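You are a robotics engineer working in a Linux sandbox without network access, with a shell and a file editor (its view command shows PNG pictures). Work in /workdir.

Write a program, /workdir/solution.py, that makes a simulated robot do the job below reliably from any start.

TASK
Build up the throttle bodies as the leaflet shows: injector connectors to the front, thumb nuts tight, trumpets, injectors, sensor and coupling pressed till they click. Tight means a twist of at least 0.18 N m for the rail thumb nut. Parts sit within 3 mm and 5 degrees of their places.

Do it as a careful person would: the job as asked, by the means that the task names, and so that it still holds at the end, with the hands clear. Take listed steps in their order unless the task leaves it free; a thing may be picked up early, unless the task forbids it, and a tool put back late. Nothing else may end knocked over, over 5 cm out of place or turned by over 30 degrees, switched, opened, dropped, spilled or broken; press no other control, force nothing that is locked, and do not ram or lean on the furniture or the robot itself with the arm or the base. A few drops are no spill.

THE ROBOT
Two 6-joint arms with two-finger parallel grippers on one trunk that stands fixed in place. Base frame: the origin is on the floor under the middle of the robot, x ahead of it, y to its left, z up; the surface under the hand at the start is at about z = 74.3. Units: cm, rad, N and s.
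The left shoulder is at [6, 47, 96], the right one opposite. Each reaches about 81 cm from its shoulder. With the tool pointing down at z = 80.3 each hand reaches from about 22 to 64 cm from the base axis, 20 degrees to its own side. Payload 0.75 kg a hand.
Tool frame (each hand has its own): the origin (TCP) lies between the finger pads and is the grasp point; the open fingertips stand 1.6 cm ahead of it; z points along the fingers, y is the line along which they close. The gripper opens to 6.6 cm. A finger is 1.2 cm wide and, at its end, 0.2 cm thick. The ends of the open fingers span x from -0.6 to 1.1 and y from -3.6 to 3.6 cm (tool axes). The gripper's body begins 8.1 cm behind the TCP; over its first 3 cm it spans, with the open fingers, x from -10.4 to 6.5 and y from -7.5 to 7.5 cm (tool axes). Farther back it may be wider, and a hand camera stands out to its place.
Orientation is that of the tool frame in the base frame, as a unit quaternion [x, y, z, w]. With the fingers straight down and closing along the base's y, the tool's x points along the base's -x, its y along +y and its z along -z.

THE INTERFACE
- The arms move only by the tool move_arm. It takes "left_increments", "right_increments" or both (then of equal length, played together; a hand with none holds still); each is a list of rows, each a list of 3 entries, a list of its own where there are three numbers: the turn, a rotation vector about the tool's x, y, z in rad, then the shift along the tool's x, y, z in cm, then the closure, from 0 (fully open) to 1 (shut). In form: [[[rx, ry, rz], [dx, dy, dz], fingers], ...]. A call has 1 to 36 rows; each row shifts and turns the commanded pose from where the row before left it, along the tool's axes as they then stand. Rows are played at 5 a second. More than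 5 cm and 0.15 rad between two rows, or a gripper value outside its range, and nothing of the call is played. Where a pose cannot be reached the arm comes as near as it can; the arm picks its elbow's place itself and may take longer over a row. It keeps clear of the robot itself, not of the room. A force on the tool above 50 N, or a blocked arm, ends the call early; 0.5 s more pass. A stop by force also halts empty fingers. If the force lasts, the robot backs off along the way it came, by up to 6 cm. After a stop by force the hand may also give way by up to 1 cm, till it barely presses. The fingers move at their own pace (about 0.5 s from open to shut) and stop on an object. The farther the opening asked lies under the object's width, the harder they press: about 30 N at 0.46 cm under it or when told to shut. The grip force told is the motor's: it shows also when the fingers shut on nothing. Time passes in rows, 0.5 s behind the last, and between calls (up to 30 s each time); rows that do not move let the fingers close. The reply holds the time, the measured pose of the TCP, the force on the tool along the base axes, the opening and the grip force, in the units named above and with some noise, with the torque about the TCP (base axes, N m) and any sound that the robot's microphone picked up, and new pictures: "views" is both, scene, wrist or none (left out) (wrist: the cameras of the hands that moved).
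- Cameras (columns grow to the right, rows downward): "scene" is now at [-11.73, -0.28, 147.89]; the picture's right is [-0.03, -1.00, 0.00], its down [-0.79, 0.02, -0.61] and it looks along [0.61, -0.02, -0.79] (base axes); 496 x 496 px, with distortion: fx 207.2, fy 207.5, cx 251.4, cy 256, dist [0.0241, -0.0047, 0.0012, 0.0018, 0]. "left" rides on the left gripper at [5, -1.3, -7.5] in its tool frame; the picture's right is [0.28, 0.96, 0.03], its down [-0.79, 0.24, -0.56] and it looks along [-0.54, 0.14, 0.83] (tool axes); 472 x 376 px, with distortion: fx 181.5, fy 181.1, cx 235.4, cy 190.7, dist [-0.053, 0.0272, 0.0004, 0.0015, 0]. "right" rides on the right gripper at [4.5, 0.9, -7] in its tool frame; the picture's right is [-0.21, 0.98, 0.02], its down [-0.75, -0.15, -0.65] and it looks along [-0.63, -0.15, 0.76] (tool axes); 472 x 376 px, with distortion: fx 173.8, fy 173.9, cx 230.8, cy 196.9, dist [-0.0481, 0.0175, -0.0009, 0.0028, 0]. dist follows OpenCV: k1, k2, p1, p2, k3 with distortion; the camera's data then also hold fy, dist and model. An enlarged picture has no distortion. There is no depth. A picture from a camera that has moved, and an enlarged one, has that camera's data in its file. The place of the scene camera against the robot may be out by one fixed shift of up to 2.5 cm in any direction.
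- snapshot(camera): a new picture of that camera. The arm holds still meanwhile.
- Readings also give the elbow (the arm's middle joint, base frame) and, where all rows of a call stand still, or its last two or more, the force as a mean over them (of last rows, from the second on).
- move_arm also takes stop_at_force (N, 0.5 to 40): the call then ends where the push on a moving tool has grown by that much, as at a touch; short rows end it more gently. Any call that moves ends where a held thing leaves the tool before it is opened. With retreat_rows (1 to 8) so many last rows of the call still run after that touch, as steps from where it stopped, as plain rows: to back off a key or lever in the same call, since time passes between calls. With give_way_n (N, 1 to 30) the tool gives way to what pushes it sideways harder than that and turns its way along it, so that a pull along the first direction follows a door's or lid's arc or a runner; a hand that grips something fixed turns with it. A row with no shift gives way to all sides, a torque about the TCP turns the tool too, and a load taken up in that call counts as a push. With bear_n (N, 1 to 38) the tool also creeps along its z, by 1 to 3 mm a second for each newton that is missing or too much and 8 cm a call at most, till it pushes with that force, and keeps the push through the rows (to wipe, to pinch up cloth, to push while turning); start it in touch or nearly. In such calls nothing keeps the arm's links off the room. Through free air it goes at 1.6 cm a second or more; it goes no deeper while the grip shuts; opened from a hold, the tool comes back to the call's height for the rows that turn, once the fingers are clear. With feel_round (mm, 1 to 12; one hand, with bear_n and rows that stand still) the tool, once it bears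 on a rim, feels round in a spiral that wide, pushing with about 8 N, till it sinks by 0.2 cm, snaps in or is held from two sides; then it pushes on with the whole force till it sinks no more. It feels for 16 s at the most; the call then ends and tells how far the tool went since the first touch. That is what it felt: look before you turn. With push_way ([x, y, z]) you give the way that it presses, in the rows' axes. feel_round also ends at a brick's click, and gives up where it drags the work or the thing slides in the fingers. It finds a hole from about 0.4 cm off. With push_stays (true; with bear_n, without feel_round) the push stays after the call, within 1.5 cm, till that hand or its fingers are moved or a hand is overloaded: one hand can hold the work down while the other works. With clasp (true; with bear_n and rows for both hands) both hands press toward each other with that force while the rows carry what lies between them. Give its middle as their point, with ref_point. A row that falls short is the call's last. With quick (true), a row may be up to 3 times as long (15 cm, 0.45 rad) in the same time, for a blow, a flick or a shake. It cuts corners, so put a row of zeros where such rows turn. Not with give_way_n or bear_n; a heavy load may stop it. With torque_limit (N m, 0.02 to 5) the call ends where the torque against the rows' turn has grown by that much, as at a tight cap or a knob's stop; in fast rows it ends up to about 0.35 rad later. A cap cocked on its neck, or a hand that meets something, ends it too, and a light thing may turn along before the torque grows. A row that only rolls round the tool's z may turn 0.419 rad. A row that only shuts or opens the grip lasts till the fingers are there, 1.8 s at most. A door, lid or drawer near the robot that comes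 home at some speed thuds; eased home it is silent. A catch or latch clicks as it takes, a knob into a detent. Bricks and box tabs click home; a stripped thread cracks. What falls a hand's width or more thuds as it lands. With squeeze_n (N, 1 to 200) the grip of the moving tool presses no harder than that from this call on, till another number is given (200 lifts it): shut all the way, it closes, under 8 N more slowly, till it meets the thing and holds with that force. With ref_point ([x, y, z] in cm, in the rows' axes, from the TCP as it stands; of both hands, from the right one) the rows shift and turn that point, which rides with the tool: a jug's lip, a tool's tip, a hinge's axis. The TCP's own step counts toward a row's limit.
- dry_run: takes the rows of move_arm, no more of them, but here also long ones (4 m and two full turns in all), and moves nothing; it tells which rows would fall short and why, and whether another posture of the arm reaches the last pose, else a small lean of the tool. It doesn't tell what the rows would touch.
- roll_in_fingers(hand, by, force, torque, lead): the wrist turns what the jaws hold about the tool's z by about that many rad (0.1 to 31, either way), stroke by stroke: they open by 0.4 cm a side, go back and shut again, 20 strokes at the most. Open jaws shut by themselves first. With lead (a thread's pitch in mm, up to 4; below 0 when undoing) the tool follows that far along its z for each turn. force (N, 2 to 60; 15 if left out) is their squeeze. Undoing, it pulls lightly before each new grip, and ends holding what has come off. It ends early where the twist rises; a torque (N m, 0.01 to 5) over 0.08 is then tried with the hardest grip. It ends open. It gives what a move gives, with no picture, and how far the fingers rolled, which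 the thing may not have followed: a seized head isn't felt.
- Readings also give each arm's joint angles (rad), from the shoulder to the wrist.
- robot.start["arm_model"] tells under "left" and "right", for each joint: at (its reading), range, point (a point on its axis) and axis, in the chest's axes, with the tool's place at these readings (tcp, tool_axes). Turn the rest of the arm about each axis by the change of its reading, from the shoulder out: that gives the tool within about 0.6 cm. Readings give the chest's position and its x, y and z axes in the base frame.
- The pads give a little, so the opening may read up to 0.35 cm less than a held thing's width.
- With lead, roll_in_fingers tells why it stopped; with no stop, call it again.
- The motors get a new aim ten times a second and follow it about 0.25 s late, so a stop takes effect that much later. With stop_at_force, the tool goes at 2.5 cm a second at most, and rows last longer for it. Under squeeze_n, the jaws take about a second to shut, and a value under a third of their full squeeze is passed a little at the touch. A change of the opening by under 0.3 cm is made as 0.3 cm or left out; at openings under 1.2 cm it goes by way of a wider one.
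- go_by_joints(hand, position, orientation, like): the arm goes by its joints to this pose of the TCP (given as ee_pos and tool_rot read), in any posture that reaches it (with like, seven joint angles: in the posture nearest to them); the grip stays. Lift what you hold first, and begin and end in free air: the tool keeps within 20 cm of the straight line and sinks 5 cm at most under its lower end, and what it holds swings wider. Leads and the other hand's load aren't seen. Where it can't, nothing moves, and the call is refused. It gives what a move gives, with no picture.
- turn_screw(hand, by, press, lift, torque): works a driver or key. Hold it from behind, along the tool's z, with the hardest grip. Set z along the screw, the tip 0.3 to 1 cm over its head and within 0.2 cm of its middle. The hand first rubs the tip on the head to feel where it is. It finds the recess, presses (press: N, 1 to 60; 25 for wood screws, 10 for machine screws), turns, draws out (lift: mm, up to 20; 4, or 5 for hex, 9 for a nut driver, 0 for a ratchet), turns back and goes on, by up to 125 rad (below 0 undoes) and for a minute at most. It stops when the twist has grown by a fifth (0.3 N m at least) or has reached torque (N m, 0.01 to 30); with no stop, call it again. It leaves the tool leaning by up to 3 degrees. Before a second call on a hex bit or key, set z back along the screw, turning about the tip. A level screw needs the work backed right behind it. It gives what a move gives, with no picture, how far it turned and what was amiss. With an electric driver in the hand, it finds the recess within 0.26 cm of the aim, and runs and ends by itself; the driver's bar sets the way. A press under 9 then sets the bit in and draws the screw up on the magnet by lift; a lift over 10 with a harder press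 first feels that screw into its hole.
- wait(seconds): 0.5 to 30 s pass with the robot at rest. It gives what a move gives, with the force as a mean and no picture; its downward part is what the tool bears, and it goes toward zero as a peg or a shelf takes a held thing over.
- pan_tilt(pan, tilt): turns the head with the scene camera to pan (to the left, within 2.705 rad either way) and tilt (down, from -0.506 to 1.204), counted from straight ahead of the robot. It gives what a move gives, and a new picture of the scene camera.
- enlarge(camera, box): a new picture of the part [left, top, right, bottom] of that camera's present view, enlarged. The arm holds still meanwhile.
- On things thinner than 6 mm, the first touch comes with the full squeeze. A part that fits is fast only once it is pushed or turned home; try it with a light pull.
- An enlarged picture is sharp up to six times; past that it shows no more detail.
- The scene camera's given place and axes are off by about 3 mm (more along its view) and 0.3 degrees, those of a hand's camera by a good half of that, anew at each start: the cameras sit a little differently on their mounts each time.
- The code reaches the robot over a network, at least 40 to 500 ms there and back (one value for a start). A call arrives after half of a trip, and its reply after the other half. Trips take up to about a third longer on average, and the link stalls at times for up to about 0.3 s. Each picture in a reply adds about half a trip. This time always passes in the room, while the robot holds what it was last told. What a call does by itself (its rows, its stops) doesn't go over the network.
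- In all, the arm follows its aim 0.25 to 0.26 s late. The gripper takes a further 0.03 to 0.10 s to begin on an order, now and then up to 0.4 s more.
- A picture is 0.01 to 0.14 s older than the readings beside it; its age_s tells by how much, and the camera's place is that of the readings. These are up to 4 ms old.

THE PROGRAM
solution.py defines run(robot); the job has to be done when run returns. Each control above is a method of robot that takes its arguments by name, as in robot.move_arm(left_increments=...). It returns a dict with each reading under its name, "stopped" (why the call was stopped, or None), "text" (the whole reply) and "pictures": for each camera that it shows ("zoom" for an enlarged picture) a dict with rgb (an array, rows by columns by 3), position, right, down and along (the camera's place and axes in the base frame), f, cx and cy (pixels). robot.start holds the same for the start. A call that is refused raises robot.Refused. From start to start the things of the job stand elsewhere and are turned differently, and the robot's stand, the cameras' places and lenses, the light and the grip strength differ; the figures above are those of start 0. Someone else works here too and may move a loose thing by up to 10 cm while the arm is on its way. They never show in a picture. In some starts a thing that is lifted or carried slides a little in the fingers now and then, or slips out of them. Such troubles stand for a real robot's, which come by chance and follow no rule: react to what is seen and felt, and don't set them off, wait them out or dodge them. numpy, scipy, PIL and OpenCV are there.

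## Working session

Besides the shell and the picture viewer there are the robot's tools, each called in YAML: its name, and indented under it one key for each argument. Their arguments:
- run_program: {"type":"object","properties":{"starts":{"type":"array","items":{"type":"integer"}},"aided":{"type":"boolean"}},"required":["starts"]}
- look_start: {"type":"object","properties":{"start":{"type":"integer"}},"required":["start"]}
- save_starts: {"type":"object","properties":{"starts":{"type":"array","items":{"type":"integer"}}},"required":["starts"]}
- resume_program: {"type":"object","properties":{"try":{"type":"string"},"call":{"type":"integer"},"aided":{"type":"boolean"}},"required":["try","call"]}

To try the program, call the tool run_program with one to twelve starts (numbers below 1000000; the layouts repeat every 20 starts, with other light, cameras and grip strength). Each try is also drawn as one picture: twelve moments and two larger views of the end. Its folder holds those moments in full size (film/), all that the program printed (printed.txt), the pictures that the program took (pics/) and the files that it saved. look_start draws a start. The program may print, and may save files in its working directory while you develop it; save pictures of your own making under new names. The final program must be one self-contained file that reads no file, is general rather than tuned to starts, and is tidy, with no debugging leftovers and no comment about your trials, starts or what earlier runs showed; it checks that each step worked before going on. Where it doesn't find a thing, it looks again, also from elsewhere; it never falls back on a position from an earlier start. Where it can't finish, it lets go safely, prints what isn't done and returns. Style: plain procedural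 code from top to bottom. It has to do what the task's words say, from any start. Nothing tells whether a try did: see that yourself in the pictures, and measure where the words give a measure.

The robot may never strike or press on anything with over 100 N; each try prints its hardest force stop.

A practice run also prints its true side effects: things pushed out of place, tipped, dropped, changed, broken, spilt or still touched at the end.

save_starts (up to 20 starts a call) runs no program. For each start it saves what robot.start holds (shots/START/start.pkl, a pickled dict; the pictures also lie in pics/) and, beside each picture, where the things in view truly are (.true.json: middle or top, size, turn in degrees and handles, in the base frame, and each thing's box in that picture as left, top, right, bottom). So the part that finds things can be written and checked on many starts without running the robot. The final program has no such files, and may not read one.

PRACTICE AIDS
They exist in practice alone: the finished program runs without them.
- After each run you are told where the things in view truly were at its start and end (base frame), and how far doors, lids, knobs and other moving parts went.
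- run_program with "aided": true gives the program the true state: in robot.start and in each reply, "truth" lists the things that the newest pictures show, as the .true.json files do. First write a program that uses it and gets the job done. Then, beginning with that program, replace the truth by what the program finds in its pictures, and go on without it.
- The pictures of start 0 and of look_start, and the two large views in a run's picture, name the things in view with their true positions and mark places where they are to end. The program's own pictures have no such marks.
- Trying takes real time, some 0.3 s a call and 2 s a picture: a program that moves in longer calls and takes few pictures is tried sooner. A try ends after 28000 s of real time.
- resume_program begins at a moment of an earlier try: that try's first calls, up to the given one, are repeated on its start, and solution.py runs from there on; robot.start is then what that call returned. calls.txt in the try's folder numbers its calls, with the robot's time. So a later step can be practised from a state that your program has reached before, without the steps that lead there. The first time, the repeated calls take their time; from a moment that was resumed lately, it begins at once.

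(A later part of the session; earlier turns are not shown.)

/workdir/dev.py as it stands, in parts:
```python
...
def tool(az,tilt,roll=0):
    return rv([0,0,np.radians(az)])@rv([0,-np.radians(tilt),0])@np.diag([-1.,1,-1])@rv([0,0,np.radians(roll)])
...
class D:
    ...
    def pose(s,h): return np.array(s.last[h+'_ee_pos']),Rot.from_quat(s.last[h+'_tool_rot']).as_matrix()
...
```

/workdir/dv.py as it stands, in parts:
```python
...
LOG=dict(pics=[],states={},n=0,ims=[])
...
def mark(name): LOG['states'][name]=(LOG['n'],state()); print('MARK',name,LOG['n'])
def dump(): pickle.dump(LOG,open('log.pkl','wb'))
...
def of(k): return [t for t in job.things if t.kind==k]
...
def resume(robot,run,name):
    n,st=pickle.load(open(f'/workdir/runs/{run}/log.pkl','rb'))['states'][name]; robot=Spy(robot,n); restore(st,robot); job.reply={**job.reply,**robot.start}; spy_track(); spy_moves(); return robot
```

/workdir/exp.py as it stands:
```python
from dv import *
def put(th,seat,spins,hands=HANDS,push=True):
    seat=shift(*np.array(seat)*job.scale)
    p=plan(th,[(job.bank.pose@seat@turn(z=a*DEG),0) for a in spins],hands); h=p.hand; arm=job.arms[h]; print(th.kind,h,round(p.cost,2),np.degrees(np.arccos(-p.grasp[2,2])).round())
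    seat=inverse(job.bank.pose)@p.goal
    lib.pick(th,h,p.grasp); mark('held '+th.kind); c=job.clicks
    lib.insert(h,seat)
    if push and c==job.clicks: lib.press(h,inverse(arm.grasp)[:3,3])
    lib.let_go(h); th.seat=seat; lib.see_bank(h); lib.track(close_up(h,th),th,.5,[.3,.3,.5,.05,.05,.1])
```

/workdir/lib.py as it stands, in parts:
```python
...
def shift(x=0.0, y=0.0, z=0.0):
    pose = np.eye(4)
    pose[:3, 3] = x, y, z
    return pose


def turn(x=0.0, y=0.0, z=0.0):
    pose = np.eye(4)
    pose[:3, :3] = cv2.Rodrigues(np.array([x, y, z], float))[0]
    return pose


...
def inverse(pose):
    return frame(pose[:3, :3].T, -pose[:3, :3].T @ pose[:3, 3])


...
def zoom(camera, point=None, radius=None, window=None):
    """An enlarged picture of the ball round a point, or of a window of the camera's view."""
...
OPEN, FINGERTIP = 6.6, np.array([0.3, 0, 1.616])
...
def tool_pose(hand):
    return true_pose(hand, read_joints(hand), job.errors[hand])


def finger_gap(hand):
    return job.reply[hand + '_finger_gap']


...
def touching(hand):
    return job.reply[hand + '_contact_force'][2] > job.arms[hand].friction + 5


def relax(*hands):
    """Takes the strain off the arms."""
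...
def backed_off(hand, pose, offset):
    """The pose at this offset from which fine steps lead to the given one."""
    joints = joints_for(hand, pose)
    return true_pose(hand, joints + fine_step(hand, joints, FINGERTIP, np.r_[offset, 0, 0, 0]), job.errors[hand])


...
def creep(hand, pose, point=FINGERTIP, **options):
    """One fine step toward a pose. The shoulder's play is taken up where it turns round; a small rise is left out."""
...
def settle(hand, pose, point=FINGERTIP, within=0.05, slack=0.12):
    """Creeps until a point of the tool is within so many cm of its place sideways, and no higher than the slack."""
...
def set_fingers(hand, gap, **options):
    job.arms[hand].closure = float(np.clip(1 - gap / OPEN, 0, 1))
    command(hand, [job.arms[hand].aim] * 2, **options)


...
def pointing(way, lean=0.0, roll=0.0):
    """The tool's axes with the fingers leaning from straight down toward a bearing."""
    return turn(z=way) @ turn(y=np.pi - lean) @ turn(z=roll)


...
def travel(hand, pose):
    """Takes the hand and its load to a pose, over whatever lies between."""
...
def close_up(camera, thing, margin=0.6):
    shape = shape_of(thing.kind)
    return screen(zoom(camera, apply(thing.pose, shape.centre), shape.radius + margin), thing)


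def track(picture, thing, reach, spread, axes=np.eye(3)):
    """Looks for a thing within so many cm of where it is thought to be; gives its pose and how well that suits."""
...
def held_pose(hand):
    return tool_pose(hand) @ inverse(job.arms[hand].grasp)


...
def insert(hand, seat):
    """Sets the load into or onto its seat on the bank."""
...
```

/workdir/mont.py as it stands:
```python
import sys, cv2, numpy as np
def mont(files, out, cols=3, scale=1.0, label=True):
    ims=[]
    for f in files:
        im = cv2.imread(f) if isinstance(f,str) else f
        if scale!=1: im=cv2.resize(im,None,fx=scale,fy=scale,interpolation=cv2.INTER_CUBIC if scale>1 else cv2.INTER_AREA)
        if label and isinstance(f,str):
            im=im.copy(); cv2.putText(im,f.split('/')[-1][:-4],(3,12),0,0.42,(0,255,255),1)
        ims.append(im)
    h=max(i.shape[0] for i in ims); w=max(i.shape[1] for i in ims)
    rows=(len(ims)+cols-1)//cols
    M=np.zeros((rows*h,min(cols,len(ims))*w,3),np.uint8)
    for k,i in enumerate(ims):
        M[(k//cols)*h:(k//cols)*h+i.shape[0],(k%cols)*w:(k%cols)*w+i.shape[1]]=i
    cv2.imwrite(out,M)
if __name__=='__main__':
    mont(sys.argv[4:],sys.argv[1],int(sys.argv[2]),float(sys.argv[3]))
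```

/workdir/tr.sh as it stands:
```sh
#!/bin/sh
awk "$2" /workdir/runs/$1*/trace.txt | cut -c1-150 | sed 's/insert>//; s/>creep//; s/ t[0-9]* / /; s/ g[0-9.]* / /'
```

View /workdir/tmp/a.png

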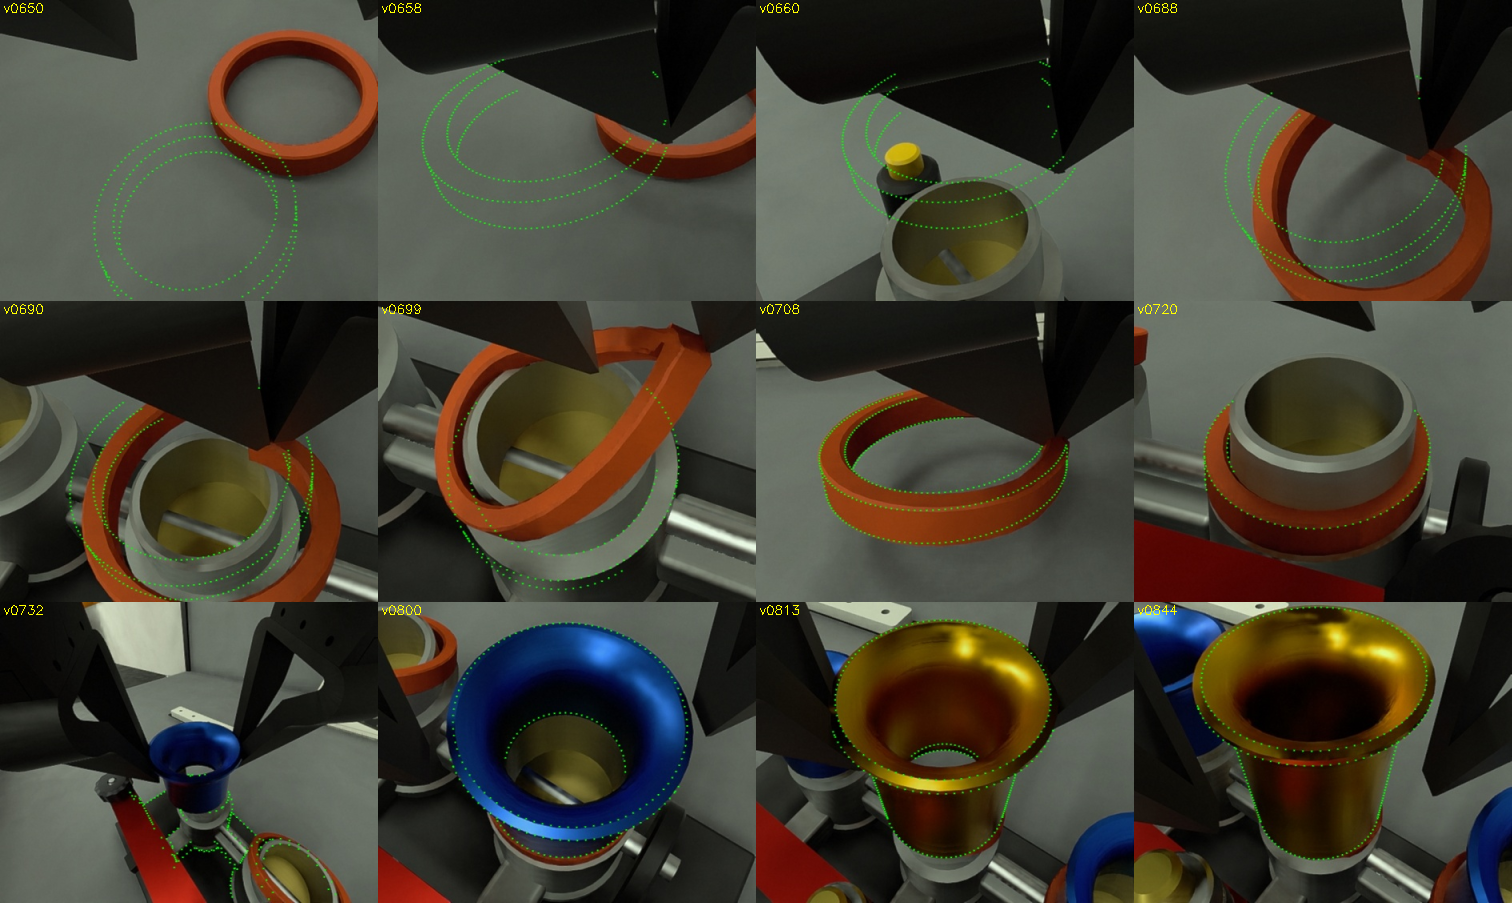

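```bash
cd /workdir && ./tr.sh 027 '($1>683&&$1<698)||($1>704&&$1<719)' | sed 's/ yaw[-0-9.]*//; s/ring//'| cut -c1-90; python3 -c "
from dv import *
L=pickle.load(open('runs/027_start18/log.pkl','rb')); B=L['states']['coupling'][1]['bank'].pose
for p in L['pics']:
    if p.kind=='bank': B=p.pose
    elif p.n in(678,701,720,771,800,844): print(p.n,p.kind,(inverse(B)@p.pose)[:3,3])
    elif p.n in(708,710,733,782,813): print(p.n,p.kind,(inverse(p.pose)@p.tool@shift(*FINGERTIP))[:3,3])
"
```

```text
684 pick>settle r - p[37.64 -5.07 -0.43] tilt[-7.3  2.6] F[0 0 3] gap1.81 
685 pick>settle r - p[37.6  -5.05 -0.43] tilt[-7.4  2.7] F[-3 -1  4] gap1.81 
686 pick>set_fingers r - p[37.63 -5.06 -0.44] tilt[-7.4  2.7] F[-4 -1  4] gap0.0 
687 pick r  p[36.31 -7.04  1.68] tilt[1.1 0.4] F[ 3  0 -5] gap0.0 
689 travel r  p[ 0.08  1.81 10.21] tilt[-0.1 -0.5] F[2 3 3] gap0.0 
692 settle r  p[-0.02  2.14  8.43] tilt[-1.1  1.1] F[1 2 3] gap0.0 
693 lower r  p[0.01 2.17 7.96] tilt[-1.2  1.2] F[-3 -3  1] gap0.0 
694 lower r  p[0.09 2.35 7.58] tilt[-1.7  0.6] F[-2 -2  2] gap0.0 
695 let_go>relax r  p[0.12 2.27 7.58] tilt[-1.8  0.8] F[-2 -4  0] gap0.0 
696 let_go>set_fingers r - p[1.35 3.4  8.35] tilt[-4.2  7.3] F[-3 -4  0] gap1.81 
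697 let_go r - p[ 1.67  3.   10.63] tilt[-3.6  6.7] F[-1  0 -5] gap1.78 
705 pick>settle r - p[24.36 31.45  0.26] tilt[-7.1 30.5] F[4 2 2] gap1.78 
706 pick>set_fingers r - p[24.38 31.4   0.17] tilt[-7.  30.5] F[-5 -2  3] gap0.0 
707 pick r  p[22.27 30.35  1.06] tilt[-0.7  1.8] F[-5 -2 -3] gap0.0 
709 travel r  p[ 7.15  2.27 10.75] tilt[ 0.7 -0.2] F[1 2 3] gap0.0 
712 settle r  p[7.56 1.94 8.11] tilt[-2.6  2.9] F[1 0 2] gap0.0 
713 settle r  p[7.55 2.18 8.25] tilt[-3.1  1.4] F[2 1 2] gap0.0 
714 lower r  p[7.53 2.15 8.  ] tilt[-3.   1.7] F[-1  1  3] gap0.0 
715 lower r  p[7.55 2.26 7.72] tilt[-2.8  1.5] F[0 1 2] gap0.0 
716 let_go>relax r  p[7.57 2.17 7.65] tilt[-2.7  1.8] F[-3 -5 -1] gap0.0 
717 let_go>set_fingers r - p[9.45 3.02 8.47] tilt[-3.3 37.2] F[-2 -5  0] gap1.78 
718 let_go r - p[ 9.36  1.83 11.03] tilt[-3.2 35.8] F[ 2  3 -3] gap1.81 
678 ring [36.45 -6.9  -0.5 ]
701 ring [22.18 30.74 -0.25]
708 ring [ 0.8  -2.02  0.52]
710 ring [ 0.94 -1.93  0.75]
720 ring [7.37 2.47 6.11]
733 short trumpet [ 0.18 -0.2   1.27]
771 short trumpet [-7.63  2.21  7.03]
782 short trumpet [ 0.04 -0.03  1.13]
800 short trumpet [7.53 2.2  7.26]
813 long trumpet [-0.03 -0.14  3.31]
844 long trumpet [-0.1   2.12  7.24]
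```

```bash
cd /workdir && cat > solution.py <<'E'
import sys; sys.path.insert(0,'/workdir')
from exp import *
def run(robot):
    robot=resume(robot,'027_start18','coupling'); h='right'; arm=job.arms[h]; th=of('ring')[1]; ims=[]
    try:
        for gap,tip,lean in ((.3,.2,0),(.15,.2,0),(.0,.2,0),(.3,.2,20),(.15,.4,20),(4.4,.15,0)):
            th.pose=shift(*th.pose[:2,3],job.table); arm.closure=1-(6.2 if gap>1 else 4)/OPEN
            g=turn(z=.3)@shift(0,0 if gap>1 else -2.28,tip)@pointing(0,lean*DEG)@shift(*-FINGERTIP)
            travel(h,backed_off(h,th.pose@g,5*UP)); th.pose,f=lib.track(close_up(h,th,2.5),th,3,[.4,.4,.4,.01,.01,.05])
            if gap<1: arm.closure=1-1.8/OPEN
            settle(h,shift(z=1)@th.pose@g,within=.25,slack=.3); settle(h,th.pose@g,within=.1)
            if touching(h): relax(h)
            print((inverse(th.pose)@tool_pose(h)@shift(*FINGERTIP))[:3,3],end=' ')
            set_fingers(h,gap); arm.load,arm.grasp=th,inverse(th.pose)@tool_pose(h); P=th.pose
            creep(h,shift(z=4)@tool_pose(h)); job.reply=robot.wait(seconds=6); print(gap,finger_gap(h),job.reply[h+'_gripper_force'])
            th.pose=held_pose(h); lib.track(close_up(h,th,1),th,.3,[.2,.2,.3,.2,.2,.2]); ims+=[f"v{LOG['n']:04d}.jpg",cv2.resize(zoom('scene',th.pose[:3,3],5).rgb[173:323,154:342,::-1],(472,376))]
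            settle(h,shift(z=.3)@P@arm.grasp,within=.3); set_fingers(h,6.2 if gap>1 else 2); arm.load=None; th.pose=P; creep(h,shift(z=3)@tool_pose(h))
    except Trouble as e: print(e)
    finally: mark('end'); dump(); mont(ims,'m.png',4,.75)
E
```

```text
(no output)
```

resume_program:
  try: "027_start18"
  call: 647

```text
start 18: the program ran to its end; ended at 1805 s after 57 calls; force stops 0; side effects: tb seal1 is still touched; picture: runs/028_start18/film.png
truly, at the start (base frame, cm): trumpet seal ring middle [36.2, -4.8, 73.6]; trumpet seal ring middle [31.4, -38.0, 73.6]; trumpet seal ring middle [68.7, -22.9, 73.6]; fuel rail middle [32.9, 37.2, 74.8], turned -180.0 degrees; short intake trumpet middle [59.7, -36.3, 75.2], turned 104.0 degrees; green injector middle [54.9, 27.4, 76.5], turned -84.0 degrees; long intake trumpet middle [56.3, -51.1, 76.3], turned 95.0 degrees; green injector middle [55.4, 22.6, 76.5], turned -84.0 degrees; short intake trumpet middle [54.6, -28.5, 75.2], turned -63.0 degrees; green injector middle [55.9, 17.8, 76.5], turned -84.0 degrees; air pressure sensor middle [55.0, 32.2, 75.9], turned -84.0 degrees; fuel coupling middle [40.7, 29.9, 74.1], turned 44.0 degrees; rail thumb nut middle [34.6, 15.2, 74.0], turned 48.0 degrees; rail thumb nut middle [44.6, 13.6, 74.0], turned 116.0 degrees; throttle body bank middle [52.6, -5.7, 78.4], turned -61.0 degrees
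truly, at the end (base frame, cm): trumpet seal ring middle [36.2, -23.0, 73.6]; trumpet seal ring middle [30.6, -39.9, 74.6]; trumpet seal ring middle [68.7, -22.9, 73.6]; fuel rail middle [34.3, -1.4, 81.6], turned 90.0 degrees; short intake trumpet middle [59.7, -36.3, 75.2], turned 104.0 degrees; green injector middle [33.7, -8.9, 78.3], turned -94.0 degrees; long intake trumpet middle [56.3, -51.1, 76.3], turned 95.0 degrees; green injector middle [33.7, -1.3, 78.3], turned -89.0 degrees; short intake trumpet middle [54.6, -28.5, 75.2], turned -63.0 degrees; green injector middle [33.6, 6.3, 78.3], turned -87.0 degrees; air pressure sensor middle [40.5, 11.9, 77.7], turned 107.0 degrees; fuel coupling middle [34.3, -1.4, 83.7], turned 64.0 degrees; rail thumb nut middle [34.1, 10.3, 82.7], turned -82.0 degrees; rail thumb nut middle [34.3, -12.9, 82.7], turned 44.0 degrees; throttle body bank middle [37.6, -1.3, 78.4], turned -90.0 degrees
   see 649 right ring [-0.41  0.13  0.28  0.04 -0.1  -0.  ] 0.97
[ 0.73 -2.26  0.14] 0.3 0.27 0.3
   see 657 right ring [ 0.11 -0.14 -0.28 -3.79 -1.55  0.04] 0.89
   see 664 right ring [ 0.03 -0.3   0.29 -0.18 -0.11 -0.  ] 0.97
[ 0.64 -2.21  0.14] 0.15 0.19 2.4
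   see 673 right ring [-0.14 -0.12 -0.4  -3.69 -1.54  0.07] 0.92
   see 680 right ring [-0.45 -0.37  0.27 -0.37  0.11 -0.  ] 0.85
[ 0.64 -2.14  0.21] 0.0 0.0 27.1
   see 689 right ring [-0.09 -0.13 -0.13  0.64 -0.76 -0.01] 0.3
   see 695 right ring [-0.74 -0.36  0.21 -0.02 -0.24 -0.01] 0.84
[ 1.07 -2.69  0.28]    # 704 move_arm {'stopped in row 1 (right hand)': 'the held thing left the tool; the commanded pose is now the measured one'} stopped in row 1 (right hand): the held thing left the tool; the commanded pose is now the measured one
a move was stopped: stopped in row 1 (right hand): the held thing left the tool; the commanded pose is now the measured one
MARK end 704
```

View /workdir/runs/028_start18/m.png

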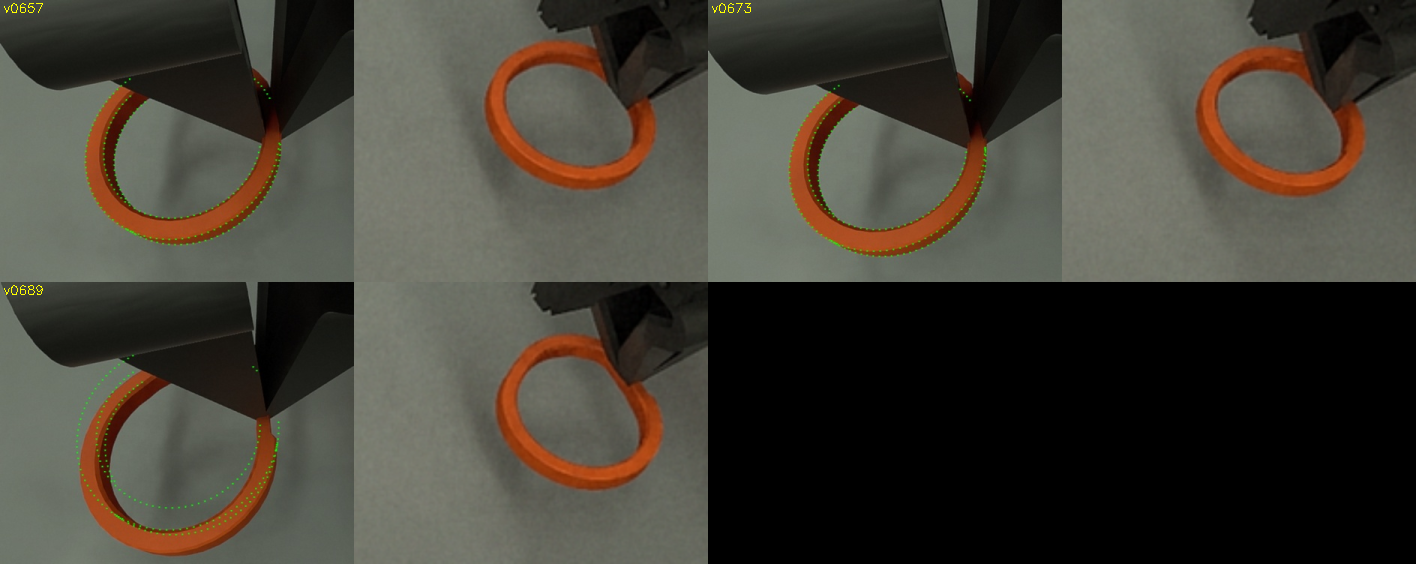

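```bash
cd /workdir && wc -l src/*.py && cat src/a_*.py src/b_*.py
```

```text
   74 src/a_geometry.py
  150 src/b_shapes.py
  169 src/c_vision.py
  261 src/d_arms.py
  114 src/e_calibrate.py
  122 src/g_plan.py
   84 src/h_handle.py
  125 src/i_fit.py
 1099 total
"""Builds up the throttle body bank as its leaflet shows. Units: cm, rad, N; poses are 4 x 4 matrices.

The head camera finds the things, both arms are calibrated on the bank, and the hand cameras guide every grasp and
every fit by matching the shapes below to the pictures. World frame: the base frame as the head camera has it.
"""
from itertools import product
from types import SimpleNamespace as Record

import cv2
import numpy as np
from scipy.spatial import ConvexHull, cKDTree
from scipy.spatial.transform import Rotation

HANDS = ('left', 'right')
DEG = np.pi / 180
UP = np.array([0, 0, 1.0])
norm = np.linalg.norm
job = Record()


class Trouble(Exception):
    """A step did not come off."""


# ---------------------------------------------------------------- poses

def shift(x=0.0, y=0.0, z=0.0):
    pose = np.eye(4)
    pose[:3, 3] = x, y, z
    return pose


def turn(x=0.0, y=0.0, z=0.0):
    pose = np.eye(4)
    pose[:3, :3] = cv2.Rodrigues(np.array([x, y, z], float))[0]
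    return pose


def frame(axes, origin):
    pose = shift(*origin)
    pose[:3, :3] = axes
    return pose


def inverse(pose):
    return frame(pose[:3, :3].T, -pose[:3, :3].T @ pose[:3, 3])


def apply(pose, points):
    return np.asarray(points, float) @ pose[:3, :3].T + pose[:3, 3]


def nudge(step, pivot):
    """The motion that turns by step[3:] about the pivot and shifts by step[:3]."""
    return shift(*(pivot + step[:3])) @ turn(*step[3:]) @ shift(*-pivot)


def step_of(motion, pivot=np.zeros(3)):
    """The inverse of nudge."""
    return np.r_[apply(motion, pivot) - pivot, Rotation.from_matrix(motion[:3, :3]).as_rotvec()]


def unit(vector):
    return vector / (norm(vector, axis=-1, keepdims=True) + 1e-12)


def bearing(vector):
    return np.arctan2(vector[1], vector[0])


def wrapped(angle):
    return (angle + np.pi) % (2 * np.pi) - np.pi


# ---------------------------------------------------------------- shapes
# A lathe is (x, y, profile); a profile point is (radius, height, colour of the stretch that ends there), and a
# capital colour marks a smooth point. A block is (eight corners, colour). Colours: k black, s silver, w white,
# r red, o orange, y yellow, g green, b blue.

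def box(xs, ys, zs, colour):
    return np.array(list(product(xs, ys, zs)), float), colour


def make_shape(lathes=(), blocks=(), scale=1.0, mesh=0.25):
    """Samples the edges, the outlines and the skin of a body."""
    cones, edges, outline, skin, colours, hulls = [], [], [], [], [], []
    for x, y, profile in lathes:
        for k, (r1, z1, colour) in enumerate(profile):
            if r1 > 0 and colour.islower():
                edges += [(x + r1 * c, y + r1 * s, z1, -s, c, 0) for c, s in circle(r1, mesh / 3)]
            if k > 0:
                r0, z0 = profile[k - 1][:2]
                cones.append((x, y, r0, z0, r1, z1 + 1e-3 * (z0 == z1)))
                length = np.hypot(r1 - r0, z1 - z0)
                if z1 > z0:
                    outline += [(x, y, r0 + u * (r1 - r0), z0 + u * (z1 - z0), r1 - r0, z1 - z0)
                                for u in fractions(length, mesh / 3)]
                for u in fractions(length, mesh):
                    r = r0 + u * (r1 - r0)
                    skin += [(x + r * c, y + r * s, z0 + u * (z1 - z0)) for c, s in circle(r, mesh)]
                colours += [colour.lower()] * (len(skin) - len(colours))
    for corners, colour in blocks:
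        hulls.append(np.unique(ConvexHull(corners * scale).equations.round(5), axis=0))
        for axis in range(3):
            ends = np.moveaxis(corners.reshape(2, 2, 2, 3), axis, 0).reshape(2, 4, 3)
            for a, b in zip(*ends) if colour.islower() else ():
                edges += [(*(a + u * (b - a)), *(b - a)) for u in fractions(norm(b - a), mesh / 3)]
            for a, b, c, d in ends:
                for u in fractions(max(norm(b - a), norm(d - c)), mesh):
                    p, q = a + u * (b - a), c + u * (d - c)
                    skin += [p + v * (q - p) for v in fractions(norm(q - p), mesh)]
        colours += [colour] * (len(skin) - len(colours))
    edges, skin = np.array(edges) * scale, np.array(skin) * scale
    cloud = np.vstack([skin, edges[::3, :3]])
    centre = (cloud.min(0) + cloud.max(0)) / 2
    return Record(cones=np.reshape(cones, (-1, 6)) * scale, outline=np.reshape(outline, (-1, 6)) * scale, hulls=hulls,
                  edges=edges, skin=skin, colours=np.array(colours), cloud=cloud, centre=centre,
                  radius=norm(cloud - centre, axis=1).max(), mesh=mesh)


def fractions(length, mesh):
    count = max(1, round(length / mesh))
    return (np.arange(count) + 0.5) / count


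def circle(radius, mesh):
    angles = 2 * np.pi * fractions(2 * np.pi * radius, mesh)
    return np.c_[np.cos(angles), np.sin(angles)]


def trumpet(height, colour):
    smooth = colour.upper()
    return [(0, 0, [(2.05, 0, colour), (2.3, 0, colour), (2.3, height - 1.2, smooth), (2.42, height - 0.6, smooth),
                    (2.6, height - 0.2, smooth), (2.8, height - 0.2, colour), (2.8, height - 0.1, smooth),
                    (2.6, height, colour), (1.7, height - 1.0, smooth), (1.7, 1.0, colour), (2.05, 1.0, smooth),
                    (2.05, 0, smooth)])]


BODY_X, BODY_Y, RAIL_Y, STUD_X, SENSOR_XY = (7.5, 0, -7.5), 2.2, -3.4, (11.5, -11.5), (-13.0, 3.0)
BODY = [(2.68, 0.8, 's'), (2.68, 1.12, 's'), (2.5, 1.3, 'S'), (2.5, 6.22, 's'), (2.4, 6.32, 'S'), (1.98, 6.32, 'S'),
        (1.98, 7.87, 's'), (1.86, 8.0, 'S'), (1.62, 8.0, 's'), (1.62, 4.8, 'S'), (0, 4.8, 's')]
SOCKET = [(1.21, 0.8, 's'), (1.21, 3.6, 's'), (0.42, 3.6, 's'), (0.42, 2.3, 'S'), (0, 2.3, 's')]
POST = [(0.7, 0.8, 's'), (0.7, 6.8, 's'), (0.25, 6.8, 'S'), (0.25, 10.4, 's'), (0, 10.4, 's')]
PLANS = {
    'bank': ([(x, BODY_Y, BODY) for x in BODY_X] + [(x, RAIL_Y, SOCKET) for x in BODY_X] + [(*SENSOR_XY, SOCKET)]
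             + [(x, RAIL_Y, POST) for x in STUD_X],
             [box((-15, 15), (-5.96, 5.96), (0, 0.8), 'k'), box((10.8, 11.3), (0.2, 4.2), (2.7, 6.7), 'S')]
             + [box((x - 0.94, x + 0.94), (-2.48, 0), (0.8, 3.0), 's') for x in BODY_X]
             + [box((x - 1.4, x + 1.4), (1.34, 3.06), (2.3, 3.1), 's') for x in (-3.75, 3.75)]),
    'rack': ([], [box((-9.6, 9.6), (-1.8, 1.8), (0.35, 1.8), 'w'), box((-11, 11), (-1.7, 1.7), (0, 0.3), 'k')]),
    'sensor': ([(0, 0, [(0, 0, 's'), (0.33, 0, 's'), (0.33, 1.2, 'S'), (1.1, 1.2, 'k'), (1.1, 3.2, 'k'),
                        (0.9, 3.4, 'k'), (0.6, 3.4, 'k'), (0.6, 4.1, 'y'), (0.5, 4.2, 'y'), (0, 4.2, 'y')])], []),
    'injector': ([(0, 0, [(0, 0, 's'), (0.33, 0, 's'), (0.33, 1.2, 'S'), (0.8, 1.2, 's'), (0.8, 2.4, 's'),
                          (0.8, 4.1, 'g'), (0.7, 4.2, 'g'), (0.45, 4.2, 'g'), (0.45, 4.75, 's'), (0.45, 4.97, 'o'),
                          (0.45, 5.24, 's'), (0.3, 5.4, 's'), (0, 5.4, 's')])],
                 [box((-0.57, 0.57), (-1.9, -0.6), (2.83, 3.75), 'k')]),
    'rail': ([(0, 0, [(0.4, 2.0, 's'), (0.4, 3.1, 's'), (0.29, 3.2, 's'), (0, 3.2, 's')])]
             + [(x, 0, [(0.35, 2.01, 's'), (0, 2.01, 's')]) for x in STUD_X],
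             [box((-12.78, 12.78), (-1, 1), (0, 2.0), 'r')]),
    'nut': ([(0, 0, [(0.33, 0, 'k'), (0.75, 0, 'k'), (0.75, 0.5, 'K'), (1.27, 0.5, 'k'), (1.27, 1.37, 'k'),
                     (1.0, 1.5, 'k'), (0.33, 1.5, 'k'), (0.33, 0, 'K')])], []),
    'coupling': ([(0, 0, [(0, 0, 's'), (0.42, 0, 'k'), (0.9, 0, 's'), (0.9, 0.37, 's'), (0.9, 1.15, 'k'),
                          (0.9, 2.28, 's'), (0.79, 2.4, 's'), (0.54, 2.4, 's'), (0.54, 3.24, 'y'), (0.39, 3.4, 'y'),
                          (0, 3.4, 'y')])], []),
    'ring': ([(0, 0, [(2.05, 0, 'o'), (2.52, 0, 'o'), (2.52, 0.69, 'o'), (2.05, 0.69, 'o'), (2.05, 0, 'O')])], []),
    'short trumpet': (trumpet(4.0, 'b'), []),
    'long trumpet': (trumpet(6.2, 'y'), []),
}


def shape_of(kind):
    key = kind, round(job.scale, 4)
    if key not in job.shapes:
        mesh = 0.4 if kind in ('bank', 'rack') else 0.25 if kind == 'rail' or 'trumpet' in kind else 0.15
        job.shapes[key] = make_shape(*PLANS[kind], job.scale, mesh)
    return job.shapes[key]


def finger_shape(gap):
    """The tapered ends of the fingers, in the tool frame."""
    corners = np.array([(-1.83, 0.49, -3), (-0.16, 0.03, 1.616), (-1.83, 2.27, -3), (-0.16, 0.12, 1.616),
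                        (1.7, 0.49, -3), (0.82, 0.03, 1.616), (1.7, 2.27, -3), (0.82, 0.12, 1.616)])
    key = 'fingers', round(gap, 2)
    if key not in job.shapes:
        job.shapes[key] = make_shape([], [((corners + (0, gap / 2, 0)) * (1, side, 1), 'k') for side in (1, -1)])
    return job.shapes[key]


def hidden(shape, points, eye):
    """Which of the points the shape hides from the eye, all in the shape's frame."""
    ray, length = unit(eye - points), norm(eye - points, axis=1)
    x, y, r0, z0, r1, z1 = shape.cones.T
    px, py, pz = points[:, :1] - x, points[:, 1:2] - y, points[:, 2:] - z0
    slope = (r1 - r0) / (z1 - z0)
    radius, growth = r0 - 0.004 + slope * pz, slope * ray[:, 2:]
    a = ray[:, :1] ** 2 + ray[:, 1:2] ** 2 - growth ** 2 + 1e-12
    b = px * ray[:, :1] + py * ray[:, 1:2] - radius * growth
    disc = b * b - a * (px * px + py * py - radius ** 2)
    covered = np.zeros(len(points), bool)
    for sign in (1, -1):
        far = (sign * np.sqrt(np.maximum(disc, 0)) - b) / a
        along = (pz + far * ray[:, 2:]) / (z1 - z0)
        covered |= ((disc > 0) & (far > 0.06) & (far < length[:, None]) & (along > 0) & (along < 1)).any(1)
    for planes in shape.hulls:
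        rate = ray @ planes[:, :3].T + 1e-12
        far = -(points @ planes[:, :3].T + planes[:, 3] + 0.005) / rate
        enter, leave = np.where(rate < 0, far, -1e9).max(1), np.where(rate > 0, far, 1e9).min(1)
        covered |= (leave > enter) & (leave > 0.03) & (enter < length)
    return covered


def contour(shape, eye, stride):
    """Points and tangents of a shape's edges and of the outline that it shows to the eye."""
    x, y, r, z, dr, dz = shape.outline[::stride].T
    lean = (r + dr / dz * (eye[2] - z)) / np.hypot(eye[0] - x, eye[1] - y)
    parts = [shape.edges[::stride]]
    for side in (1, -1):
        angle = np.arctan2(eye[1] - y, eye[0] - x) + side * np.arccos(np.clip(lean, -1, 1))
        c, s = np.cos(angle), np.sin(angle)
        parts.append(np.c_[x + r * c, y + r * s, z, dr * c, dr * s, dz][abs(lean) < 1])
    parts = np.vstack(parts)
    return parts[:, :3], unit(parts[:, 3:])
```

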